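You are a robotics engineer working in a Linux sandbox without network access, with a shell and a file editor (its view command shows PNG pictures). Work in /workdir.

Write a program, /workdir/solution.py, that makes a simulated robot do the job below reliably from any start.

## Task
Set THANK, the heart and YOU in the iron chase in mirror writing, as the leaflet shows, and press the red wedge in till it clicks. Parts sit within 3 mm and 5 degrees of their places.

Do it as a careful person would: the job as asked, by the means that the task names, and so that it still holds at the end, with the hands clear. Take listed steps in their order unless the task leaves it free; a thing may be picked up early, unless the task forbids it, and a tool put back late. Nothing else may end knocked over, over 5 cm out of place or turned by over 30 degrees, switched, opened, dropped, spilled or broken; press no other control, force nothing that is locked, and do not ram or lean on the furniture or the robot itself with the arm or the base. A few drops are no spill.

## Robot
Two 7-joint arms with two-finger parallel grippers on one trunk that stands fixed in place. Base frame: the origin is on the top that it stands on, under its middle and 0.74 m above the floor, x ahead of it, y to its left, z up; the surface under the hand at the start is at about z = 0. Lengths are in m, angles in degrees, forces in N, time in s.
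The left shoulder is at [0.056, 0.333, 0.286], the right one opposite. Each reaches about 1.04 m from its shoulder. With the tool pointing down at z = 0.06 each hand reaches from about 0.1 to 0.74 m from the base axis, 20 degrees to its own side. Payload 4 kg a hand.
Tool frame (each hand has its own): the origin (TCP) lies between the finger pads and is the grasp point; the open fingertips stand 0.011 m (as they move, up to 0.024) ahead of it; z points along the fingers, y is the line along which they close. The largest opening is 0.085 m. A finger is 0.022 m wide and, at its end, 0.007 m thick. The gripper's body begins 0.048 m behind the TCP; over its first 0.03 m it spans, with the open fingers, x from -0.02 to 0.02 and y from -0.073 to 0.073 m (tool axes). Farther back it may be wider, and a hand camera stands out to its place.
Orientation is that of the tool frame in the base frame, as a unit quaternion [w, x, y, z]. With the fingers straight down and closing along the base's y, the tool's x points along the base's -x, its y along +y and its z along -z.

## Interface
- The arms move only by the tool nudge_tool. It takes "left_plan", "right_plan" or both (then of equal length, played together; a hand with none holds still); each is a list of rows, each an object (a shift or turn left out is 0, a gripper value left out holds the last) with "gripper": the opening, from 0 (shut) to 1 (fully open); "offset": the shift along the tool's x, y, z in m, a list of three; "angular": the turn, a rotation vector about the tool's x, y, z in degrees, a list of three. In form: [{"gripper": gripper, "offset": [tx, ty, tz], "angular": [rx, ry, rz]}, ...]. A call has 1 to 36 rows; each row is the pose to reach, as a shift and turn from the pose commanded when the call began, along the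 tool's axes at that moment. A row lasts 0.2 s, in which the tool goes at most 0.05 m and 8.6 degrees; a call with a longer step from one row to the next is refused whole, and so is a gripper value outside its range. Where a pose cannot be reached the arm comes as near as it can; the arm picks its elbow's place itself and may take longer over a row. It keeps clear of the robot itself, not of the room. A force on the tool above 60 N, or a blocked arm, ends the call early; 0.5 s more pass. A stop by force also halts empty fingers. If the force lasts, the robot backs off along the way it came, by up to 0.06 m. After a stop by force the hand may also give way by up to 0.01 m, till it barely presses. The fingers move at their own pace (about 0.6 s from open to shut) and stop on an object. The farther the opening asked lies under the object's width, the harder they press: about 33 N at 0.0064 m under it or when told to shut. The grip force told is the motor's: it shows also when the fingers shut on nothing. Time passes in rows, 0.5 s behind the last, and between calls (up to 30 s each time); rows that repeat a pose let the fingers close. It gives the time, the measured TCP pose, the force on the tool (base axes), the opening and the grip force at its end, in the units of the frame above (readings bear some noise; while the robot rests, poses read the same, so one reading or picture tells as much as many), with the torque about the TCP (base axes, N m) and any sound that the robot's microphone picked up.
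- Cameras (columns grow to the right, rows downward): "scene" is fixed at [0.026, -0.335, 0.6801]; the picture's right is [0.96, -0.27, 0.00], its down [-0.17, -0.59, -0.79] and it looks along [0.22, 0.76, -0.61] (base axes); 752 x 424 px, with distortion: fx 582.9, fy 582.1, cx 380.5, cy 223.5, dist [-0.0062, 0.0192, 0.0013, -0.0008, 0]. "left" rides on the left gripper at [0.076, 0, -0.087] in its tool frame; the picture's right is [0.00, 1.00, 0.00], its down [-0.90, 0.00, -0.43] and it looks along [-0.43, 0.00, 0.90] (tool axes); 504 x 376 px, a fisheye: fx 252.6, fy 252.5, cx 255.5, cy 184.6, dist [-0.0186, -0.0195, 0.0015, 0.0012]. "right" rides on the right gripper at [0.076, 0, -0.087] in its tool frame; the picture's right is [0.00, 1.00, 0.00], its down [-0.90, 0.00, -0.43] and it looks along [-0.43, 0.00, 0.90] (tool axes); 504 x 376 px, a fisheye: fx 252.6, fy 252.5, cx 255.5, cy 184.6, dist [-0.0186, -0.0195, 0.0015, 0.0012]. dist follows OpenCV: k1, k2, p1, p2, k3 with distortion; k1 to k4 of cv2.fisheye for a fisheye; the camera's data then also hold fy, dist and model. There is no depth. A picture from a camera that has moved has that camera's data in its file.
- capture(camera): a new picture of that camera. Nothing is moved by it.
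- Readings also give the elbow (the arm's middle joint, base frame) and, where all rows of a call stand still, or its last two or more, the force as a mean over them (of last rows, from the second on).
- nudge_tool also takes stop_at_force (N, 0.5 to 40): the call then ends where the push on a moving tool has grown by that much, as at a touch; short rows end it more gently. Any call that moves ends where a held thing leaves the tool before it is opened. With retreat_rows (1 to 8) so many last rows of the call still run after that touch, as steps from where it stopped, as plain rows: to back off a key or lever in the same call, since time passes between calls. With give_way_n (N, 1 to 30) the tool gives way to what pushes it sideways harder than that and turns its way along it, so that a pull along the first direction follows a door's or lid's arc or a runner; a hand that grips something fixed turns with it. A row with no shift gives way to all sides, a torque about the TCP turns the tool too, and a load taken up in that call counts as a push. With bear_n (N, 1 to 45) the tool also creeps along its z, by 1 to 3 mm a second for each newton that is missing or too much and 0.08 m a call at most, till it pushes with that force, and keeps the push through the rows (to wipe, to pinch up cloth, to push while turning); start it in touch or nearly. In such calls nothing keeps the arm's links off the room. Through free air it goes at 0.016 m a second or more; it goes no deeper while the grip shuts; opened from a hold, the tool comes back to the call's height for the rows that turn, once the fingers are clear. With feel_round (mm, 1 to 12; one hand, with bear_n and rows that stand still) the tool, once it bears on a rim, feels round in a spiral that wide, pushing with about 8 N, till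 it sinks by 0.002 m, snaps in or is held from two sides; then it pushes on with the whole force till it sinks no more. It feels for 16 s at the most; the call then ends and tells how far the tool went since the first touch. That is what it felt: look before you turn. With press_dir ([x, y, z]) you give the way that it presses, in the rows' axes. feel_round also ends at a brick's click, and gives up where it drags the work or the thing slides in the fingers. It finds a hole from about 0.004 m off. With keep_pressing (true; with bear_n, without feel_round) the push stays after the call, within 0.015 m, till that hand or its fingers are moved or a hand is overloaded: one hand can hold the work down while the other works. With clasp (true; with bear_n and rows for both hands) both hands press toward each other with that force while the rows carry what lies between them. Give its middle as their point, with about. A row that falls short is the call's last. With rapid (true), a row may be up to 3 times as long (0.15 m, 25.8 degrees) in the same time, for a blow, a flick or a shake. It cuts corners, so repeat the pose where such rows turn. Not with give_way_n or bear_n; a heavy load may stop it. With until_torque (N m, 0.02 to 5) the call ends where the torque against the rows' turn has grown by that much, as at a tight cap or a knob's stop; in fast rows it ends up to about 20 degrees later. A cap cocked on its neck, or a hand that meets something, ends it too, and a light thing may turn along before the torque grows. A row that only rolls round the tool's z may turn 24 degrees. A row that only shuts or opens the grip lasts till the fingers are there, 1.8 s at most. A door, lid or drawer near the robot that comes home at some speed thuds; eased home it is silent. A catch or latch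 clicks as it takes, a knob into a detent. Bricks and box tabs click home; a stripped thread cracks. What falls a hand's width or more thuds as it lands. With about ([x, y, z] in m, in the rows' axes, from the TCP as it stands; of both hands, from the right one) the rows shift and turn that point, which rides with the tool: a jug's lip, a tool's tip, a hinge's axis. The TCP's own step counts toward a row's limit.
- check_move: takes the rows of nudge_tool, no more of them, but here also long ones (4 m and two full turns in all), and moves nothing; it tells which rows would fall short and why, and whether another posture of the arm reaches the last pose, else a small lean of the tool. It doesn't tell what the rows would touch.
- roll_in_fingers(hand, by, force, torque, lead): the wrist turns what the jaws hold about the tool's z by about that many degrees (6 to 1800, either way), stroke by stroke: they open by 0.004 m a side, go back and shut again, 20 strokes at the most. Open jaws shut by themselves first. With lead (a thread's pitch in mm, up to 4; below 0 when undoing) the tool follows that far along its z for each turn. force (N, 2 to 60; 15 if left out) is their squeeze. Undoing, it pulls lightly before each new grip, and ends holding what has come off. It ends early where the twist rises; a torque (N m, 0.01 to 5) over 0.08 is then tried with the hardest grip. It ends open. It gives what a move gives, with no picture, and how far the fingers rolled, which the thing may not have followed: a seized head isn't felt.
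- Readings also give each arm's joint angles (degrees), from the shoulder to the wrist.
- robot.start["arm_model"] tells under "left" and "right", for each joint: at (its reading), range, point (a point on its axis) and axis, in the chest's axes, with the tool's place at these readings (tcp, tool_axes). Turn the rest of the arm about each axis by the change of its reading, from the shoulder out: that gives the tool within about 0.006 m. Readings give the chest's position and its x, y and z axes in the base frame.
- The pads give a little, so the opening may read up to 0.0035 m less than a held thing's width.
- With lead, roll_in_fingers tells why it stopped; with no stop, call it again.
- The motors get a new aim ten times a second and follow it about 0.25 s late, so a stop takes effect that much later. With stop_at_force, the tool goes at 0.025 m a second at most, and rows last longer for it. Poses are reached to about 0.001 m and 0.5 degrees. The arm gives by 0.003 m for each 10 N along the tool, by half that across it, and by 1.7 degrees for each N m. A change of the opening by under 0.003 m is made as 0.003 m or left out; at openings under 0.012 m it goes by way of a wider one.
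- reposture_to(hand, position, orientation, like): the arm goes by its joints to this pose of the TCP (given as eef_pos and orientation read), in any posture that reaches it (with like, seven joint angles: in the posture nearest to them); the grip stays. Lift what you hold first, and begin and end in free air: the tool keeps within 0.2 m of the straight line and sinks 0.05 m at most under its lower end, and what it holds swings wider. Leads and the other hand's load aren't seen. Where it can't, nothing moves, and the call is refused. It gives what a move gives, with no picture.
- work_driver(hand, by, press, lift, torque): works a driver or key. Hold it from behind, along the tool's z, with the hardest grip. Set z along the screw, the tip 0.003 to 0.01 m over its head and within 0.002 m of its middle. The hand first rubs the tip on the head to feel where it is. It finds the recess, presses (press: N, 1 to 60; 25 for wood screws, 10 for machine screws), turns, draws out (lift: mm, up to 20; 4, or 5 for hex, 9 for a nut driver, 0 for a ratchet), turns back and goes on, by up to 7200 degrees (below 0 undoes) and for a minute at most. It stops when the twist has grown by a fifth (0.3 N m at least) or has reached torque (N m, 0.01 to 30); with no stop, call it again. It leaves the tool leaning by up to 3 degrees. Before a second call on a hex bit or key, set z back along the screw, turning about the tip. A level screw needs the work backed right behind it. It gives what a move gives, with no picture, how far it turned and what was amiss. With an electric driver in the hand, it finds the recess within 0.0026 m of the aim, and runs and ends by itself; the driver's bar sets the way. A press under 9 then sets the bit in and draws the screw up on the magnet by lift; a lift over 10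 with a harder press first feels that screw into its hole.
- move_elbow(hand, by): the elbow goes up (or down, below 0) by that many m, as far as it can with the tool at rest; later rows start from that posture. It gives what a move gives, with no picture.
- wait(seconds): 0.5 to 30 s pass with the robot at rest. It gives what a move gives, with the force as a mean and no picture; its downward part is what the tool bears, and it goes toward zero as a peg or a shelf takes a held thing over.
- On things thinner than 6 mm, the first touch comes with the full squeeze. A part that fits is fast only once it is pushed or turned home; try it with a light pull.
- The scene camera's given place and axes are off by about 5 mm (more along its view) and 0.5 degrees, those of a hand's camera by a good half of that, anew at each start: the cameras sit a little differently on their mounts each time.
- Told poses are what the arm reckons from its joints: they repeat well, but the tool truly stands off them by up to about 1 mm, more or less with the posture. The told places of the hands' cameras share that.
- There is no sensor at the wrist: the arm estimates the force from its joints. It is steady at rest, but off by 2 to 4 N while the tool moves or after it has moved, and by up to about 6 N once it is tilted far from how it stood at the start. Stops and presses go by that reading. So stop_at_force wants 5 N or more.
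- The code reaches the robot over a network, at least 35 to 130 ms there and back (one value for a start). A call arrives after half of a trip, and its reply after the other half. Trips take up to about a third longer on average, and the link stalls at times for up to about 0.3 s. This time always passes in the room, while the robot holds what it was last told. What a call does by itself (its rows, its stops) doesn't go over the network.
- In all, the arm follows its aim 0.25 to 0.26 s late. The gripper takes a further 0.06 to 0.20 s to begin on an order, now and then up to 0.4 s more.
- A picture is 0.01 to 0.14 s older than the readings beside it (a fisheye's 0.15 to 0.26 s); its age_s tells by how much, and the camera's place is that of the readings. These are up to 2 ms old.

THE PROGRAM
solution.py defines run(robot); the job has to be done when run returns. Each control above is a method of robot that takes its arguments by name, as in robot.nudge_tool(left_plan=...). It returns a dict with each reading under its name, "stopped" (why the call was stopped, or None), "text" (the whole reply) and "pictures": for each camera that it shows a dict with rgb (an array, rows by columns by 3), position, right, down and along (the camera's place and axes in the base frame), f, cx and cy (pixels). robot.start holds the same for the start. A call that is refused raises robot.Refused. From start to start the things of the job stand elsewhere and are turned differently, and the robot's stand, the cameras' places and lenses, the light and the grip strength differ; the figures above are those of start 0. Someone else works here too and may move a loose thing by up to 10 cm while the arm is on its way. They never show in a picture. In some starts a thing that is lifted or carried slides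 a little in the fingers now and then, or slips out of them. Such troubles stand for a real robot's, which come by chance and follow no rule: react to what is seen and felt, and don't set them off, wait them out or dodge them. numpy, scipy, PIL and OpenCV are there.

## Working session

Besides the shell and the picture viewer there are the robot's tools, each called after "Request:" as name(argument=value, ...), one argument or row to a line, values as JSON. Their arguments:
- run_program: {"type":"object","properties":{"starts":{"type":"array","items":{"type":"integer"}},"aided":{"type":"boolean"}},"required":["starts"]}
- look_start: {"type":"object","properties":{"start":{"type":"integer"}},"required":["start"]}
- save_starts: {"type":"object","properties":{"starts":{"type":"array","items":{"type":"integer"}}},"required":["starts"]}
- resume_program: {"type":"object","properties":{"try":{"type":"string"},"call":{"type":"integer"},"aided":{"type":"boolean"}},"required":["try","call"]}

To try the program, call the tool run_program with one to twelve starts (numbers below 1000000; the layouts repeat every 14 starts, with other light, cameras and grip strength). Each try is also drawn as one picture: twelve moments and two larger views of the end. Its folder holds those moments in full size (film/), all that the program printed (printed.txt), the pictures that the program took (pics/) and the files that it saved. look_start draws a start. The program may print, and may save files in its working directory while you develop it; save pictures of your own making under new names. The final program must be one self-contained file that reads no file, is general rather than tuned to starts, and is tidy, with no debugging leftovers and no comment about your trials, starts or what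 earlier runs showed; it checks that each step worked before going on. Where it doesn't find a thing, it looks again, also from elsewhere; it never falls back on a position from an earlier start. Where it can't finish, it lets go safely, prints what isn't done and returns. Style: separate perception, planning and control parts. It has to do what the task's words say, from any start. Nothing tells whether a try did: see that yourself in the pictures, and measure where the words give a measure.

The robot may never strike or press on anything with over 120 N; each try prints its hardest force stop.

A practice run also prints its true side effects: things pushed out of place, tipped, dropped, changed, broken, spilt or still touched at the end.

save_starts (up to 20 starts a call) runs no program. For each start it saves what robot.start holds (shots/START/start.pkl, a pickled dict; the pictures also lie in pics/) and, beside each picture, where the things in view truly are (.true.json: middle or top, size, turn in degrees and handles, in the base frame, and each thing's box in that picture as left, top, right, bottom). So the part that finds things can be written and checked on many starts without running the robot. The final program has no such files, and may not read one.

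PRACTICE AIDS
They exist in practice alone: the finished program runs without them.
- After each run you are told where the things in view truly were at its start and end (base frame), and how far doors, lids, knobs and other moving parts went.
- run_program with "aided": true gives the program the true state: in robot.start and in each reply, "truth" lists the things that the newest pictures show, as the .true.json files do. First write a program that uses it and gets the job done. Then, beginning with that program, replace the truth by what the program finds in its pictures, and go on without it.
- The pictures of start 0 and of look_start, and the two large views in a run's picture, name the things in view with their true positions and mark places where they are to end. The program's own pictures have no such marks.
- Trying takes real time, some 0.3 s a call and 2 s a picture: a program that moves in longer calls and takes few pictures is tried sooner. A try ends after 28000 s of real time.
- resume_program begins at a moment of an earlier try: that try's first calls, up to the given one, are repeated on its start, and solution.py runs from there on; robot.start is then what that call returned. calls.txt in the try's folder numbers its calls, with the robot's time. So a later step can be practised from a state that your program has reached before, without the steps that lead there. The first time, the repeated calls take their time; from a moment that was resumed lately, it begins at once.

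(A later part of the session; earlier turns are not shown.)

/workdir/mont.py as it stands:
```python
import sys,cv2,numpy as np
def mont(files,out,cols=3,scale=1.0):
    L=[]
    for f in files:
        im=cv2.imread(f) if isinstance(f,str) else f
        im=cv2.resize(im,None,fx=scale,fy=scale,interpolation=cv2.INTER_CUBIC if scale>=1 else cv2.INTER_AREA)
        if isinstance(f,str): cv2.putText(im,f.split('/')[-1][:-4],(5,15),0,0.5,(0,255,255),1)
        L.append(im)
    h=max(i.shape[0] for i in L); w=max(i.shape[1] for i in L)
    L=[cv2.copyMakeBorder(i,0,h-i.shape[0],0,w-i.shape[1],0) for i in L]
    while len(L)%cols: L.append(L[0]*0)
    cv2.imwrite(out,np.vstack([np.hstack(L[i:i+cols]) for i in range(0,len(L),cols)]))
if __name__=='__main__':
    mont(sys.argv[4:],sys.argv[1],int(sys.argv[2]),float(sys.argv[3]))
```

Request:
run_program(
  starts=[94,95,96,97,98,99,100,101],
)

```text
start 94: the program ran to its end; ended at 735 s after 520 calls; force stops 0; side effects: none; picture: runs/024_start94/film.png
truly, at the start (base frame, m): letter t block middle [0.202, 0.071, 0.021], turned 148.0 degrees; letter h block middle [0.302, 0.071, 0.021], turned -5.0 degrees; letter a block middle [0.201, 0.146, 0.021], turned -155.0 degrees; letter n block middle [0.169, 0.35, 0.021], turned 18.0 degrees; letter k block middle [0.161, 0.294, 0.021], turned -99.0 degrees; heart block middle [0.355, 0.475, 0.021], turned 142.0 degrees; letter y block middle [0.39, 0.619, 0.018], turned -150.0 degrees; letter o block middle [0.236, 0.483, 0.021], turned -161.0 degrees; letter u block middle [0.295, -0.035, 0.01], turned -56.0 degrees; locking wedge middle [0.332, 0.004, 0.019], turned 164.0 degrees; wood type leaflet middle [0.5, 0.3, 0.133], turned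 -90.0 degrees; letter s block middle [0.326, 0.115, 0.021], turned -87.0 degrees; letter e block middle [0.261, 0.555, 0.021], turned -2.0 degrees; crystal middle [0.757, 0.441, 0.167], turned -157.0 degrees; crystal middle [0.756, 0.556, 0.17], turned -65.0 degrees; crystal middle [0.754, 0.631, 0.18], turned -126.0 degrees
truly, at the end (base frame, m): letter t block middle [0.256, 0.202, 0.026], turned -90.0 degrees; letter h block middle [0.256, 0.222, 0.026], turned 90.0 degrees; letter a block middle [0.256, 0.244, 0.026], turned -90.0 degrees; letter n block middle [0.256, 0.267, 0.026], turned 90.0 degrees; letter k block middle [0.256, 0.288, 0.026], turned -90.0 degrees; heart block middle [0.256, 0.312, 0.026], turned -90.0 degrees; letter y block middle [0.256, 0.336, 0.026], turned -90.0 degrees; letter o block middle [0.256, 0.358, 0.026], turned -91.0 degrees; letter u block middle [0.256, 0.378, 0.026], turned -90.0 degrees; locking wedge middle [0.256, 0.398, 0.024], turned -91.0 degrees; yellow rainbow t-shirt middle [0.294, -0.249, 0.033], its own corners (two of the hem, then the upper outer ends) [[0.228, -0.252, 0.002], [0.284, -0.254, 0.001], [0.322, -0.347, 0.001], [0.236, -0.171, 0.006]], the middle of its top edge [0.377, -0.255, 0.002], 20% lying open; letter e block middle [0.261, 0.555, 0.021], turned -2.0 degrees; iron chase middle [0.256, 0.3, 0.017], turned -90.0 degrees
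Going on after a mishap: the chase isn't where it was.
The line is set and the wedge has clicked in.

start 95: the program ran to its end; ended at 701 s after 488 calls; force stops 0; side effects: none; picture: runs/024_start95/film.png
truly, at the start (base frame, m): letter t block middle [0.255, 0.005, 0.021], turned -36.0 degrees; letter h block middle [0.395, 0.009, 0.021], turned 137.0 degrees; letter a block middle [0.144, 0.184, 0.016], turned -92.0 degrees; letter n block middle [0.348, 0.623, 0.016], turned -177.0 degrees; letter k block middle [0.294, 0.604, 0.021], turned 108.0 degrees; heart block middle [0.326, 0.485, 0.021], turned -87.0 degrees; letter y block middle [0.181, 0.295, 0.021], turned 145.0 degrees; letter o block middle [0.183, 0.608, 0.021], turned -113.0 degrees; letter u block middle [0.35, -0.006, 0.021], turned -85.0 degrees; locking wedge middle [0.246, 0.116, 0.019], turned -160.0 degrees; letter e block middle [0.261, 0.555, 0.021], turned -2.0 degrees; crystal middle [0.754, 0.631, 0.18], turned -126.0 degrees; crystal middle [0.756, 0.556, 0.17], turned -65.0 degrees; pebble middle [0.722, 0.781, 0.199], turned -150.0 degrees; pebble middle [0.722, 0.78, 0.182], turned 140.0 degrees; pebble middle [0.722, 0.78, 0.166], turned 70.0 degrees
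truly, at the end (base frame, m): letter t block middle [0.255, 0.202, 0.026], turned -90.0 degrees; letter h block middle [0.255, 0.222, 0.026], turned -90.0 degrees; letter a block middle [0.255, 0.244, 0.026], turned -90.0 degrees; letter n block middle [0.255, 0.267, 0.026], turned 90.0 degrees; letter k block middle [0.255, 0.288, 0.026], turned -90.0 degrees; heart block middle [0.255, 0.312, 0.026], turned -90.0 degrees; letter y block middle [0.255, 0.336, 0.026], turned -90.0 degrees; letter o block middle [0.255, 0.358, 0.026], turned -90.0 degrees; letter u block middle [0.255, 0.378, 0.026], turned -90.0 degrees; locking wedge middle [0.255, 0.398, 0.024], turned -90.0 degrees; yellow rainbow t-shirt middle [0.294, -0.249, 0.033], its own corners (two of the hem, then the upper outer ends) [[0.228, -0.252, 0.002], [0.284, -0.254, 0.001], [0.322, -0.347, 0.001], [0.236, -0.171, 0.006]], the middle of its top edge [0.377, -0.255, 0.002], 20% lying open; letter e block middle [0.261, 0.555, 0.021], turned -2.0 degrees; iron chase middle [0.255, 0.3, 0.017], turned -90.0 degrees; wood type project board middle [0.276, 0.3, 0.005], turned -90.0 degrees
Going on after a mishap: H slipped out of the fingers.
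The line is set and the wedge has clicked in.

start 96: the program ran to its end; ended at 649 s after 460 calls; force stops 0; side effects: none; picture: runs/024_start96/film.png
truly, at the start (base frame, m): letter t block middle [0.218, 0.012, 0.021], turned -25.0 degrees; letter h block middle [0.177, 0.275, 0.021], turned 25.0 degrees; letter a block middle [0.127, 0.083, 0.012], turned -146.0 degrees; letter n block middle [0.196, 0.399, 0.021], turned -134.0 degrees; letter k block middle [0.199, 0.217, 0.021], turned 152.0 degrees; heart block middle [0.37, 0.52, 0.021], turned 30.0 degrees; letter y block middle [0.312, 0.593, 0.021], turned 134.0 degrees; letter o block middle [0.175, 0.344, 0.021], turned 42.0 degrees; letter u block middle [0.214, 0.092, 0.021], turned -71.0 degrees; locking wedge middle [0.224, 0.154, 0.019], turned -114.0 degrees; letter s block middle [0.326, 0.115, 0.021], turned -87.0 degrees; wood type leaflet middle [0.5, 0.3, 0.133], turned -90.0 degrees; iron chase middle [0.256, 0.3, 0.017], turned -90.0 degrees; wood type project board middle [0.276, 0.3, 0.005], turned -90.0 degrees; letter e block middle [0.261, 0.555, 0.021], turned -2.0 degrees; yellow rainbow t-shirt middle [0.294, -0.249, 0.033], its own corners (two of the hem, then the upper outer ends) [[0.228, -0.252, 0.002], [0.284, -0.254, 0.001], [0.322, -0.347, 0.001], [0.236, -0.171, 0.006]], the middle of its top edge [0.377, -0.255, 0.002], 20% lying open
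truly, at the end (base frame, m): letter t block middle [0.255, 0.202, 0.026], turned -90.0 degrees; letter h block middle [0.255, 0.222, 0.026], turned 90.0 degrees; letter a block middle [0.255, 0.244, 0.026], turned -90.0 degrees; letter n block middle [0.255, 0.267, 0.026], turned 90.0 degrees; letter k block middle [0.255, 0.288, 0.026], turned -90.0 degrees; heart block middle [0.255, 0.312, 0.026], turned -90.0 degrees; letter y block middle [0.255, 0.336, 0.026], turned -90.0 degrees; letter o block middle [0.256, 0.358, 0.026], turned -90.0 degrees; letter u block middle [0.255, 0.378, 0.026], turned -90.0 degrees; locking wedge middle [0.256, 0.398, 0.024], turned -90.0 degrees; yellow rainbow t-shirt middle [0.294, -0.249, 0.033], its own corners (two of the hem, then the upper outer ends) [[0.228, -0.252, 0.002], [0.284, -0.254, 0.001], [0.322, -0.347, 0.001], [0.236, -0.171, 0.006]], the middle of its top edge [0.377, -0.255, 0.002], 20% lying open; letter e block middle [0.261, 0.555, 0.021], turned -2.0 degrees; iron chase middle [0.256, 0.3, 0.017], turned -90.0 degrees; wood type project board middle [0.276, 0.3, 0.005], turned -90.0 degrees
The line is set and the wedge has clicked in.

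start 97: the program ran to its end; ended at 528 s after 289 calls; force stops 0; side effects: none; picture: runs/024_start97/film.png
truly, at the start (base frame, m): letter t block middle [0.16, 0.035, 0.021], turned 139.0 degrees; letter h block middle [0.228, 0.087, 0.021], turned 27.0 degrees; letter a block middle [0.319, -0.007, 0.021], turned -105.0 degrees; letter n block middle [0.18, 0.623, 0.017], turned -135.0 degrees; letter k block middle [0.174, 0.355, 0.021], turned -33.0 degrees; heart block middle [0.329, 0.436, 0.021], turned 150.0 degrees; letter y block middle [0.323, 0.598, 0.021], turned 159.0 degrees; letter o block middle [0.165, 0.411, 0.021], turned 71.0 degrees; letter u block middle [0.194, 0.266, 0.021], turned -106.0 degrees; locking wedge middle [0.189, 0.172, 0.019], turned 132.0 degrees; letter s block middle [0.326, 0.115, 0.021], turned -87.0 degrees; yellow rainbow t-shirt middle [0.294, -0.249, 0.033], its own corners (two of the hem, then the upper outer ends) [[0.228, -0.252, 0.002], [0.284, -0.254, 0.001], [0.322, -0.347, 0.001], [0.236, -0.171, 0.006]], the middle of its top edge [0.377, -0.255, 0.002], 20% lying open; letter e block middle [0.261, 0.555, 0.021], turned -2.0 degrees; wood type leaflet middle [0.5, 0.3, 0.133], turned -90.0 degrees; iron chase middle [0.256, 0.3, 0.017], turned -90.0 degrees; wood type project board middle [0.276, 0.3, 0.005], turned -90.0 degrees
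truly, at the end (base frame, m): letter t block middle [0.255, 0.203, 0.026], turned -90.0 degrees; letter h block middle [0.255, 0.224, 0.026], turned 90.0 degrees; letter a block middle [0.255, 0.246, 0.026], turned -90.0 degrees; letter n block middle [0.255, 0.27, 0.026], turned -90.0 degrees; letter k block middle [0.212, 0.317, 0.02], turned 2.0 degrees; heart block middle [0.329, 0.436, 0.021], turned 150.0 degrees; letter y block middle [0.323, 0.598, 0.021], turned 159.0 degrees; letter o block middle [0.165, 0.411, 0.021], turned 71.0 degrees; letter u block middle [0.231, 0.105, 0.021], turned -120.0 degrees; locking wedge middle [0.189, 0.172, 0.019], turned 132.0 degrees; yellow rainbow t-shirt middle [0.294, -0.249, 0.033], its own corners (two of the hem, then the upper outer ends) [[0.228, -0.252, 0.002], [0.284, -0.254, 0.001], [0.322, -0.347, 0.001], [0.236, -0.171, 0.006]], the middle of its top edge [0.377, -0.255, 0.002], 20% lying open; letter e block middle [0.261, 0.555, 0.021], turned -2.0 degrees; iron chase middle [0.256, 0.3, 0.017], turned -90.0 degrees; wood type project board middle [0.276, 0.3, 0.005], turned -90.0 degrees
Going on after a mishap: K slipped out of the fingers.
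Stopped: K can't be taken up. Not done: K isn't set, heart isn't set, Y isn't set, O isn't set, U isn't set, wedge isn't set, the wedge hasn't clicked.

start 98: the program ran to its end; ended at 873 s after 581 calls; force stops 0; side effects: none; picture: runs/024_start98/film.png
truly, at the start (base frame, m): letter t block middle [0.258, -0.004, 0.021], turned 74.0 degrees; letter h block middle [0.144, 0.192, 0.017], turned 111.0 degrees; letter a block middle [0.2, 0.304, 0.021], turned 112.0 degrees; letter n block middle [0.178, 0.461, 0.021], turned -108.0 degrees; letter k block middle [0.391, 0.551, 0.021], turned 169.0 degrees; heart block middle [0.338, 0.459, 0.021], turned 90.0 degrees; letter y block middle [0.272, 0.605, 0.021], turned 177.0 degrees; letter o block middle [0.17, 0.596, 0.021], turned -140.0 degrees; letter u block middle [0.23, 0.119, 0.021], turned 14.0 degrees; locking wedge middle [0.142, 0.136, 0.015], turned 114.0 degrees; letter s block middle [0.326, 0.115, 0.021], turned -87.0 degrees; letter e block middle [0.261, 0.555, 0.021], turned -2.0 degrees; yellow rainbow t-shirt middle [0.294, -0.249, 0.033], its own corners (two of the hem, then the upper outer ends) [[0.228, -0.252, 0.002], [0.284, -0.254, 0.001], [0.322, -0.347, 0.001], [0.236, -0.171, 0.006]], the middle of its top edge [0.377, -0.255, 0.002], 20% lying open; wood type leaflet middle [0.5, 0.3, 0.133], turned -90.0 degrees; crystal middle [0.754, 0.631, 0.18], turned -126.0 degrees; crystal middle [0.756, 0.556, 0.17], turned -65.0 degrees
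truly, at the end (base frame, m): letter t block middle [0.257, 0.202, 0.026], turned -90.0 degrees; letter h block middle [0.256, 0.222, 0.026], turned 90.0 degrees; letter a block middle [0.256, 0.245, 0.026], turned -90.0 degrees; letter n block middle [0.257, 0.268, 0.026], turned 90.0 degrees; letter k block middle [0.257, 0.289, 0.026], turned -90.0 degrees; heart block middle [0.257, 0.313, 0.026], turned -90.0 degrees; letter y block middle [0.257, 0.337, 0.026], turned -90.0 degrees; letter o block middle [0.257, 0.358, 0.026], turned 90.0 degrees; letter u block middle [0.257, 0.379, 0.026], turned -90.0 degrees; locking wedge middle [0.256, 0.398, 0.024], turned -90.0 degrees; yellow rainbow t-shirt middle [0.294, -0.249, 0.033], its own corners (two of the hem, then the upper outer ends) [[0.228, -0.252, 0.002], [0.284, -0.254, 0.001], [0.322, -0.347, 0.001], [0.236, -0.171, 0.006]], the middle of its top edge [0.377, -0.255, 0.002], 20% lying open; letter e block middle [0.261, 0.555, 0.021], turned -2.0 degrees; iron chase middle [0.256, 0.3, 0.017], turned -90.0 degrees; wood type project board middle [0.276, 0.3, 0.005], turned -90.0 degrees
Going on after a mishap: T slipped out of the fingers.
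The line is set and the wedge has clicked in.

start 99: the program ran to its end; ended at 715 s after 480 calls; force stops 0; side effects: none; picture: runs/024_start99/film.png
truly, at the start (base frame, m): letter t block middle [0.233, -0.053, 0.021], turned -177.0 degrees; letter h block middle [0.216, 0.032, 0.021], turned -9.0 degrees; letter a block middle [0.136, -0.009, 0.012], turned 122.0 degrees; letter n block middle [0.129, 0.335, 0.011], turned -51.0 degrees; letter k block middle [0.254, 0.346, 0.021], turned -91.0 degrees; heart block middle [0.333, 0.284, 0.021], turned 132.0 degrees; letter y block middle [0.133, 0.281, 0.014], turned -100.0 degrees; letter o block middle [0.137, 0.178, 0.012], turned -4.0 degrees; letter u block middle [0.201, 0.15, 0.021], turned 71.0 degrees; locking wedge middle [0.162, 0.042, 0.019], turned -9.0 degrees; crystal middle [0.754, 0.531, 0.18], turned -126.0 degrees; pebble middle [0.722, 0.681, 0.199], turned -150.0 degrees; pebble middle [0.722, 0.68, 0.182], turned 140.0 degrees; pebble middle [0.722, 0.68, 0.166], turned 70.0 degrees; crystal middle [0.756, 0.456, 0.17], turned -65.0 degrees; pebble middle [0.751, 0.659, 0.198], turned 50.0 degrees
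truly, at the end (base frame, m): letter t block middle [0.257, 0.102, 0.026], turned -90.0 degrees; letter h block middle [0.257, 0.122, 0.026], turned 90.0 degrees; letter a block middle [0.257, 0.145, 0.026], turned -90.0 degrees; letter n block middle [0.257, 0.167, 0.026], turned -90.0 degrees; letter k block middle [0.257, 0.189, 0.026], turned -90.0 degrees; heart block middle [0.257, 0.212, 0.026], turned -90.0 degrees; letter y block middle [0.257, 0.236, 0.026], turned -90.0 degrees; letter o block middle [0.256, 0.258, 0.026], turned 90.0 degrees; letter u block middle [0.256, 0.278, 0.026], turned -90.0 degrees; locking wedge middle [0.256, 0.298, 0.024], turned 90.0 degrees; yellow rainbow t-shirt middle [0.294, -0.349, 0.033], its own corners (two of the hem, then the upper outer ends) [[0.228, -0.352, 0.002], [0.284, -0.354, 0.001], [0.322, -0.447, 0.001], [0.236, -0.271, 0.006]], the middle of its top edge [0.377, -0.355, 0.002], 20% lying open; letter e block middle [0.261, 0.455, 0.021], turned -2.0 degrees; letter s block middle [0.326, 0.015, 0.021], turned -87.0 degrees
The line is set and the wedge has clicked in.

start 100: the program ran to its end; ended at 582 s after 413 calls; force stops 0; side effects: none; picture: runs/024_start100/film.png
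truly, at the start (base frame, m): letter t block middle [0.245, 0.01, 0.021], turned 158.0 degrees; letter h block middle [0.273, 0.08, 0.021], turned 77.0 degrees; letter a block middle [0.314, 0.3, 0.021], turned -137.0 degrees; letter n block middle [0.209, 0.539, 0.021], turned 10.0 degrees; letter k block middle [0.166, 0.571, 0.021], turned -96.0 degrees; heart block middle [0.329, 0.372, 0.021], turned -153.0 degrees; letter y block middle [0.199, 0.255, 0.021], turned 81.0 degrees; letter o block middle [0.135, 0.474, 0.01], turned -158.0 degrees; letter u block middle [0.31, 0.002, 0.021], turned 135.0 degrees; locking wedge middle [0.196, 0.193, 0.019], turned -143.0 degrees; letter s block middle [0.326, 0.115, 0.021], turned -87.0 degrees; crystal middle [0.754, 0.631, 0.18], turned -126.0 degrees; letter e block middle [0.261, 0.555, 0.021], turned -2.0 degrees; crystal middle [0.756, 0.556, 0.17], turned -65.0 degrees; pebble middle [0.722, 0.781, 0.199], turned -150.0 degrees; pebble middle [0.722, 0.78, 0.182], turned 140.0 degrees
truly, at the end (base frame, m): letter t block middle [0.256, 0.203, 0.026], turned -90.0 degrees; letter h block middle [0.256, 0.223, 0.026], turned 90.0 degrees; letter a block middle [0.256, 0.245, 0.026], turned -90.0 degrees; letter n block middle [0.256, 0.268, 0.026], turned -90.0 degrees; letter k block middle [0.256, 0.289, 0.026], turned -90.0 degrees; heart block middle [0.256, 0.313, 0.026], turned -90.0 degrees; letter y block middle [0.256, 0.337, 0.026], turned -90.0 degrees; letter o block middle [0.256, 0.359, 0.026], turned 90.0 degrees; letter u block middle [0.256, 0.379, 0.026], turned -90.0 degrees; locking wedge middle [0.256, 0.398, 0.024], turned -90.0 degrees; yellow rainbow t-shirt middle [0.294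, -0.249, 0.033], its own corners (two of the hem, then the upper outer ends) [[0.228, -0.252, 0.002], [0.284, -0.254, 0.001], [0.322, -0.347, 0.001], [0.236, -0.171, 0.006]], the middle of its top edge [0.377, -0.255, 0.002], 20% lying open; letter e block middle [0.261, 0.555, 0.021], turned -2.0 degrees; iron chase middle [0.256, 0.3, 0.017], turned -90.0 degrees; wood type project board middle [0.276, 0.3, 0.005], turned -90.0 degrees
The line is set and the wedge has clicked in.

start 101: the program ran to its end; ended at 1029 s after 683 calls; force stops 0; side effects: none; picture: runs/024_start101/film.png
truly, at the start (base frame, m): letter t block middle [0.217, 0.077, 0.021], turned -33.0 degrees; letter h block middle [0.127, 0.147, 0.014], turned -106.0 degrees; letter a block middle [0.264, 0.089, 0.021], turned -134.0 degrees; letter n block middle [0.284, 0.483, 0.021], turned -132.0 degrees; letter k block middle [0.382, 0.59, 0.021], turned 65.0 degrees; heart block middle [0.342, 0.388, 0.021], turned 89.0 degrees; letter y block middle [0.309, 0.339, 0.021], turned -2.0 degrees; letter o block middle [0.222, 0.585, 0.021], turned 3.0 degrees; letter u block middle [0.391, 0.018, 0.021], turned 142.0 degrees; locking wedge middle [0.19, 0.256, 0.019], turned 22.0 degrees; crystal middle [0.756, 0.556, 0.17], turned -65.0 degrees; crystal middle [0.754, 0.631, 0.18], turned -126.0 degrees; crystal middle [0.757, 0.441, 0.167], turned -157.0 degrees; letter s block middle [0.326, 0.115, 0.021], turned -87.0 degrees; pebble middle [0.722, 0.781, 0.199], turned -150.0 degrees; pebble middle [0.722, 0.78, 0.182], turned 140.0 degrees
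truly, at the end (base frame, m): letter t block middle [0.256, 0.202, 0.026], turned -90.0 degrees; letter h block middle [0.256, 0.222, 0.026], turned 90.0 degrees; letter a block middle [0.256, 0.244, 0.026], turned -90.0 degrees; letter n block middle [0.256, 0.267, 0.026], turned -90.0 degrees; letter k block middle [0.256, 0.288, 0.026], turned -90.0 degrees; heart block middle [0.256, 0.312, 0.026], turned -90.0 degrees; letter y block middle [0.256, 0.336, 0.026], turned -90.0 degrees; letter o block middle [0.256, 0.358, 0.026], turned 90.0 degrees; letter u block middle [0.256, 0.379, 0.026], turned -90.0 degrees; locking wedge middle [0.256, 0.398, 0.024], turned -90.0 degrees; yellow rainbow t-shirt middle [0.294, -0.249, 0.033], its own corners (two of the hem, then the upper outer ends) [[0.228, -0.252, 0.002], [0.284, -0.254, 0.001], [0.322, -0.347, 0.001], [0.236, -0.171, 0.006]], the middle of its top edge [0.377, -0.255, 0.002], 20% lying open; letter e block middle [0.261, 0.555, 0.021], turned -2.0 degrees; iron chase middle [0.256, 0.3, 0.017], turned -90.0 degrees; wood type project board middle [0.276, 0.3, 0.005], turned -90.0 degrees
Going on after a mishap: O slipped out of the fingers.
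Going on after a mishap: the chase isn't where it was.
Going on after a mishap: wedge slipped out of the fingers.
Going on after a mishap: the chase isn't where it was.
The line is set and the wedge has clicked in.
```

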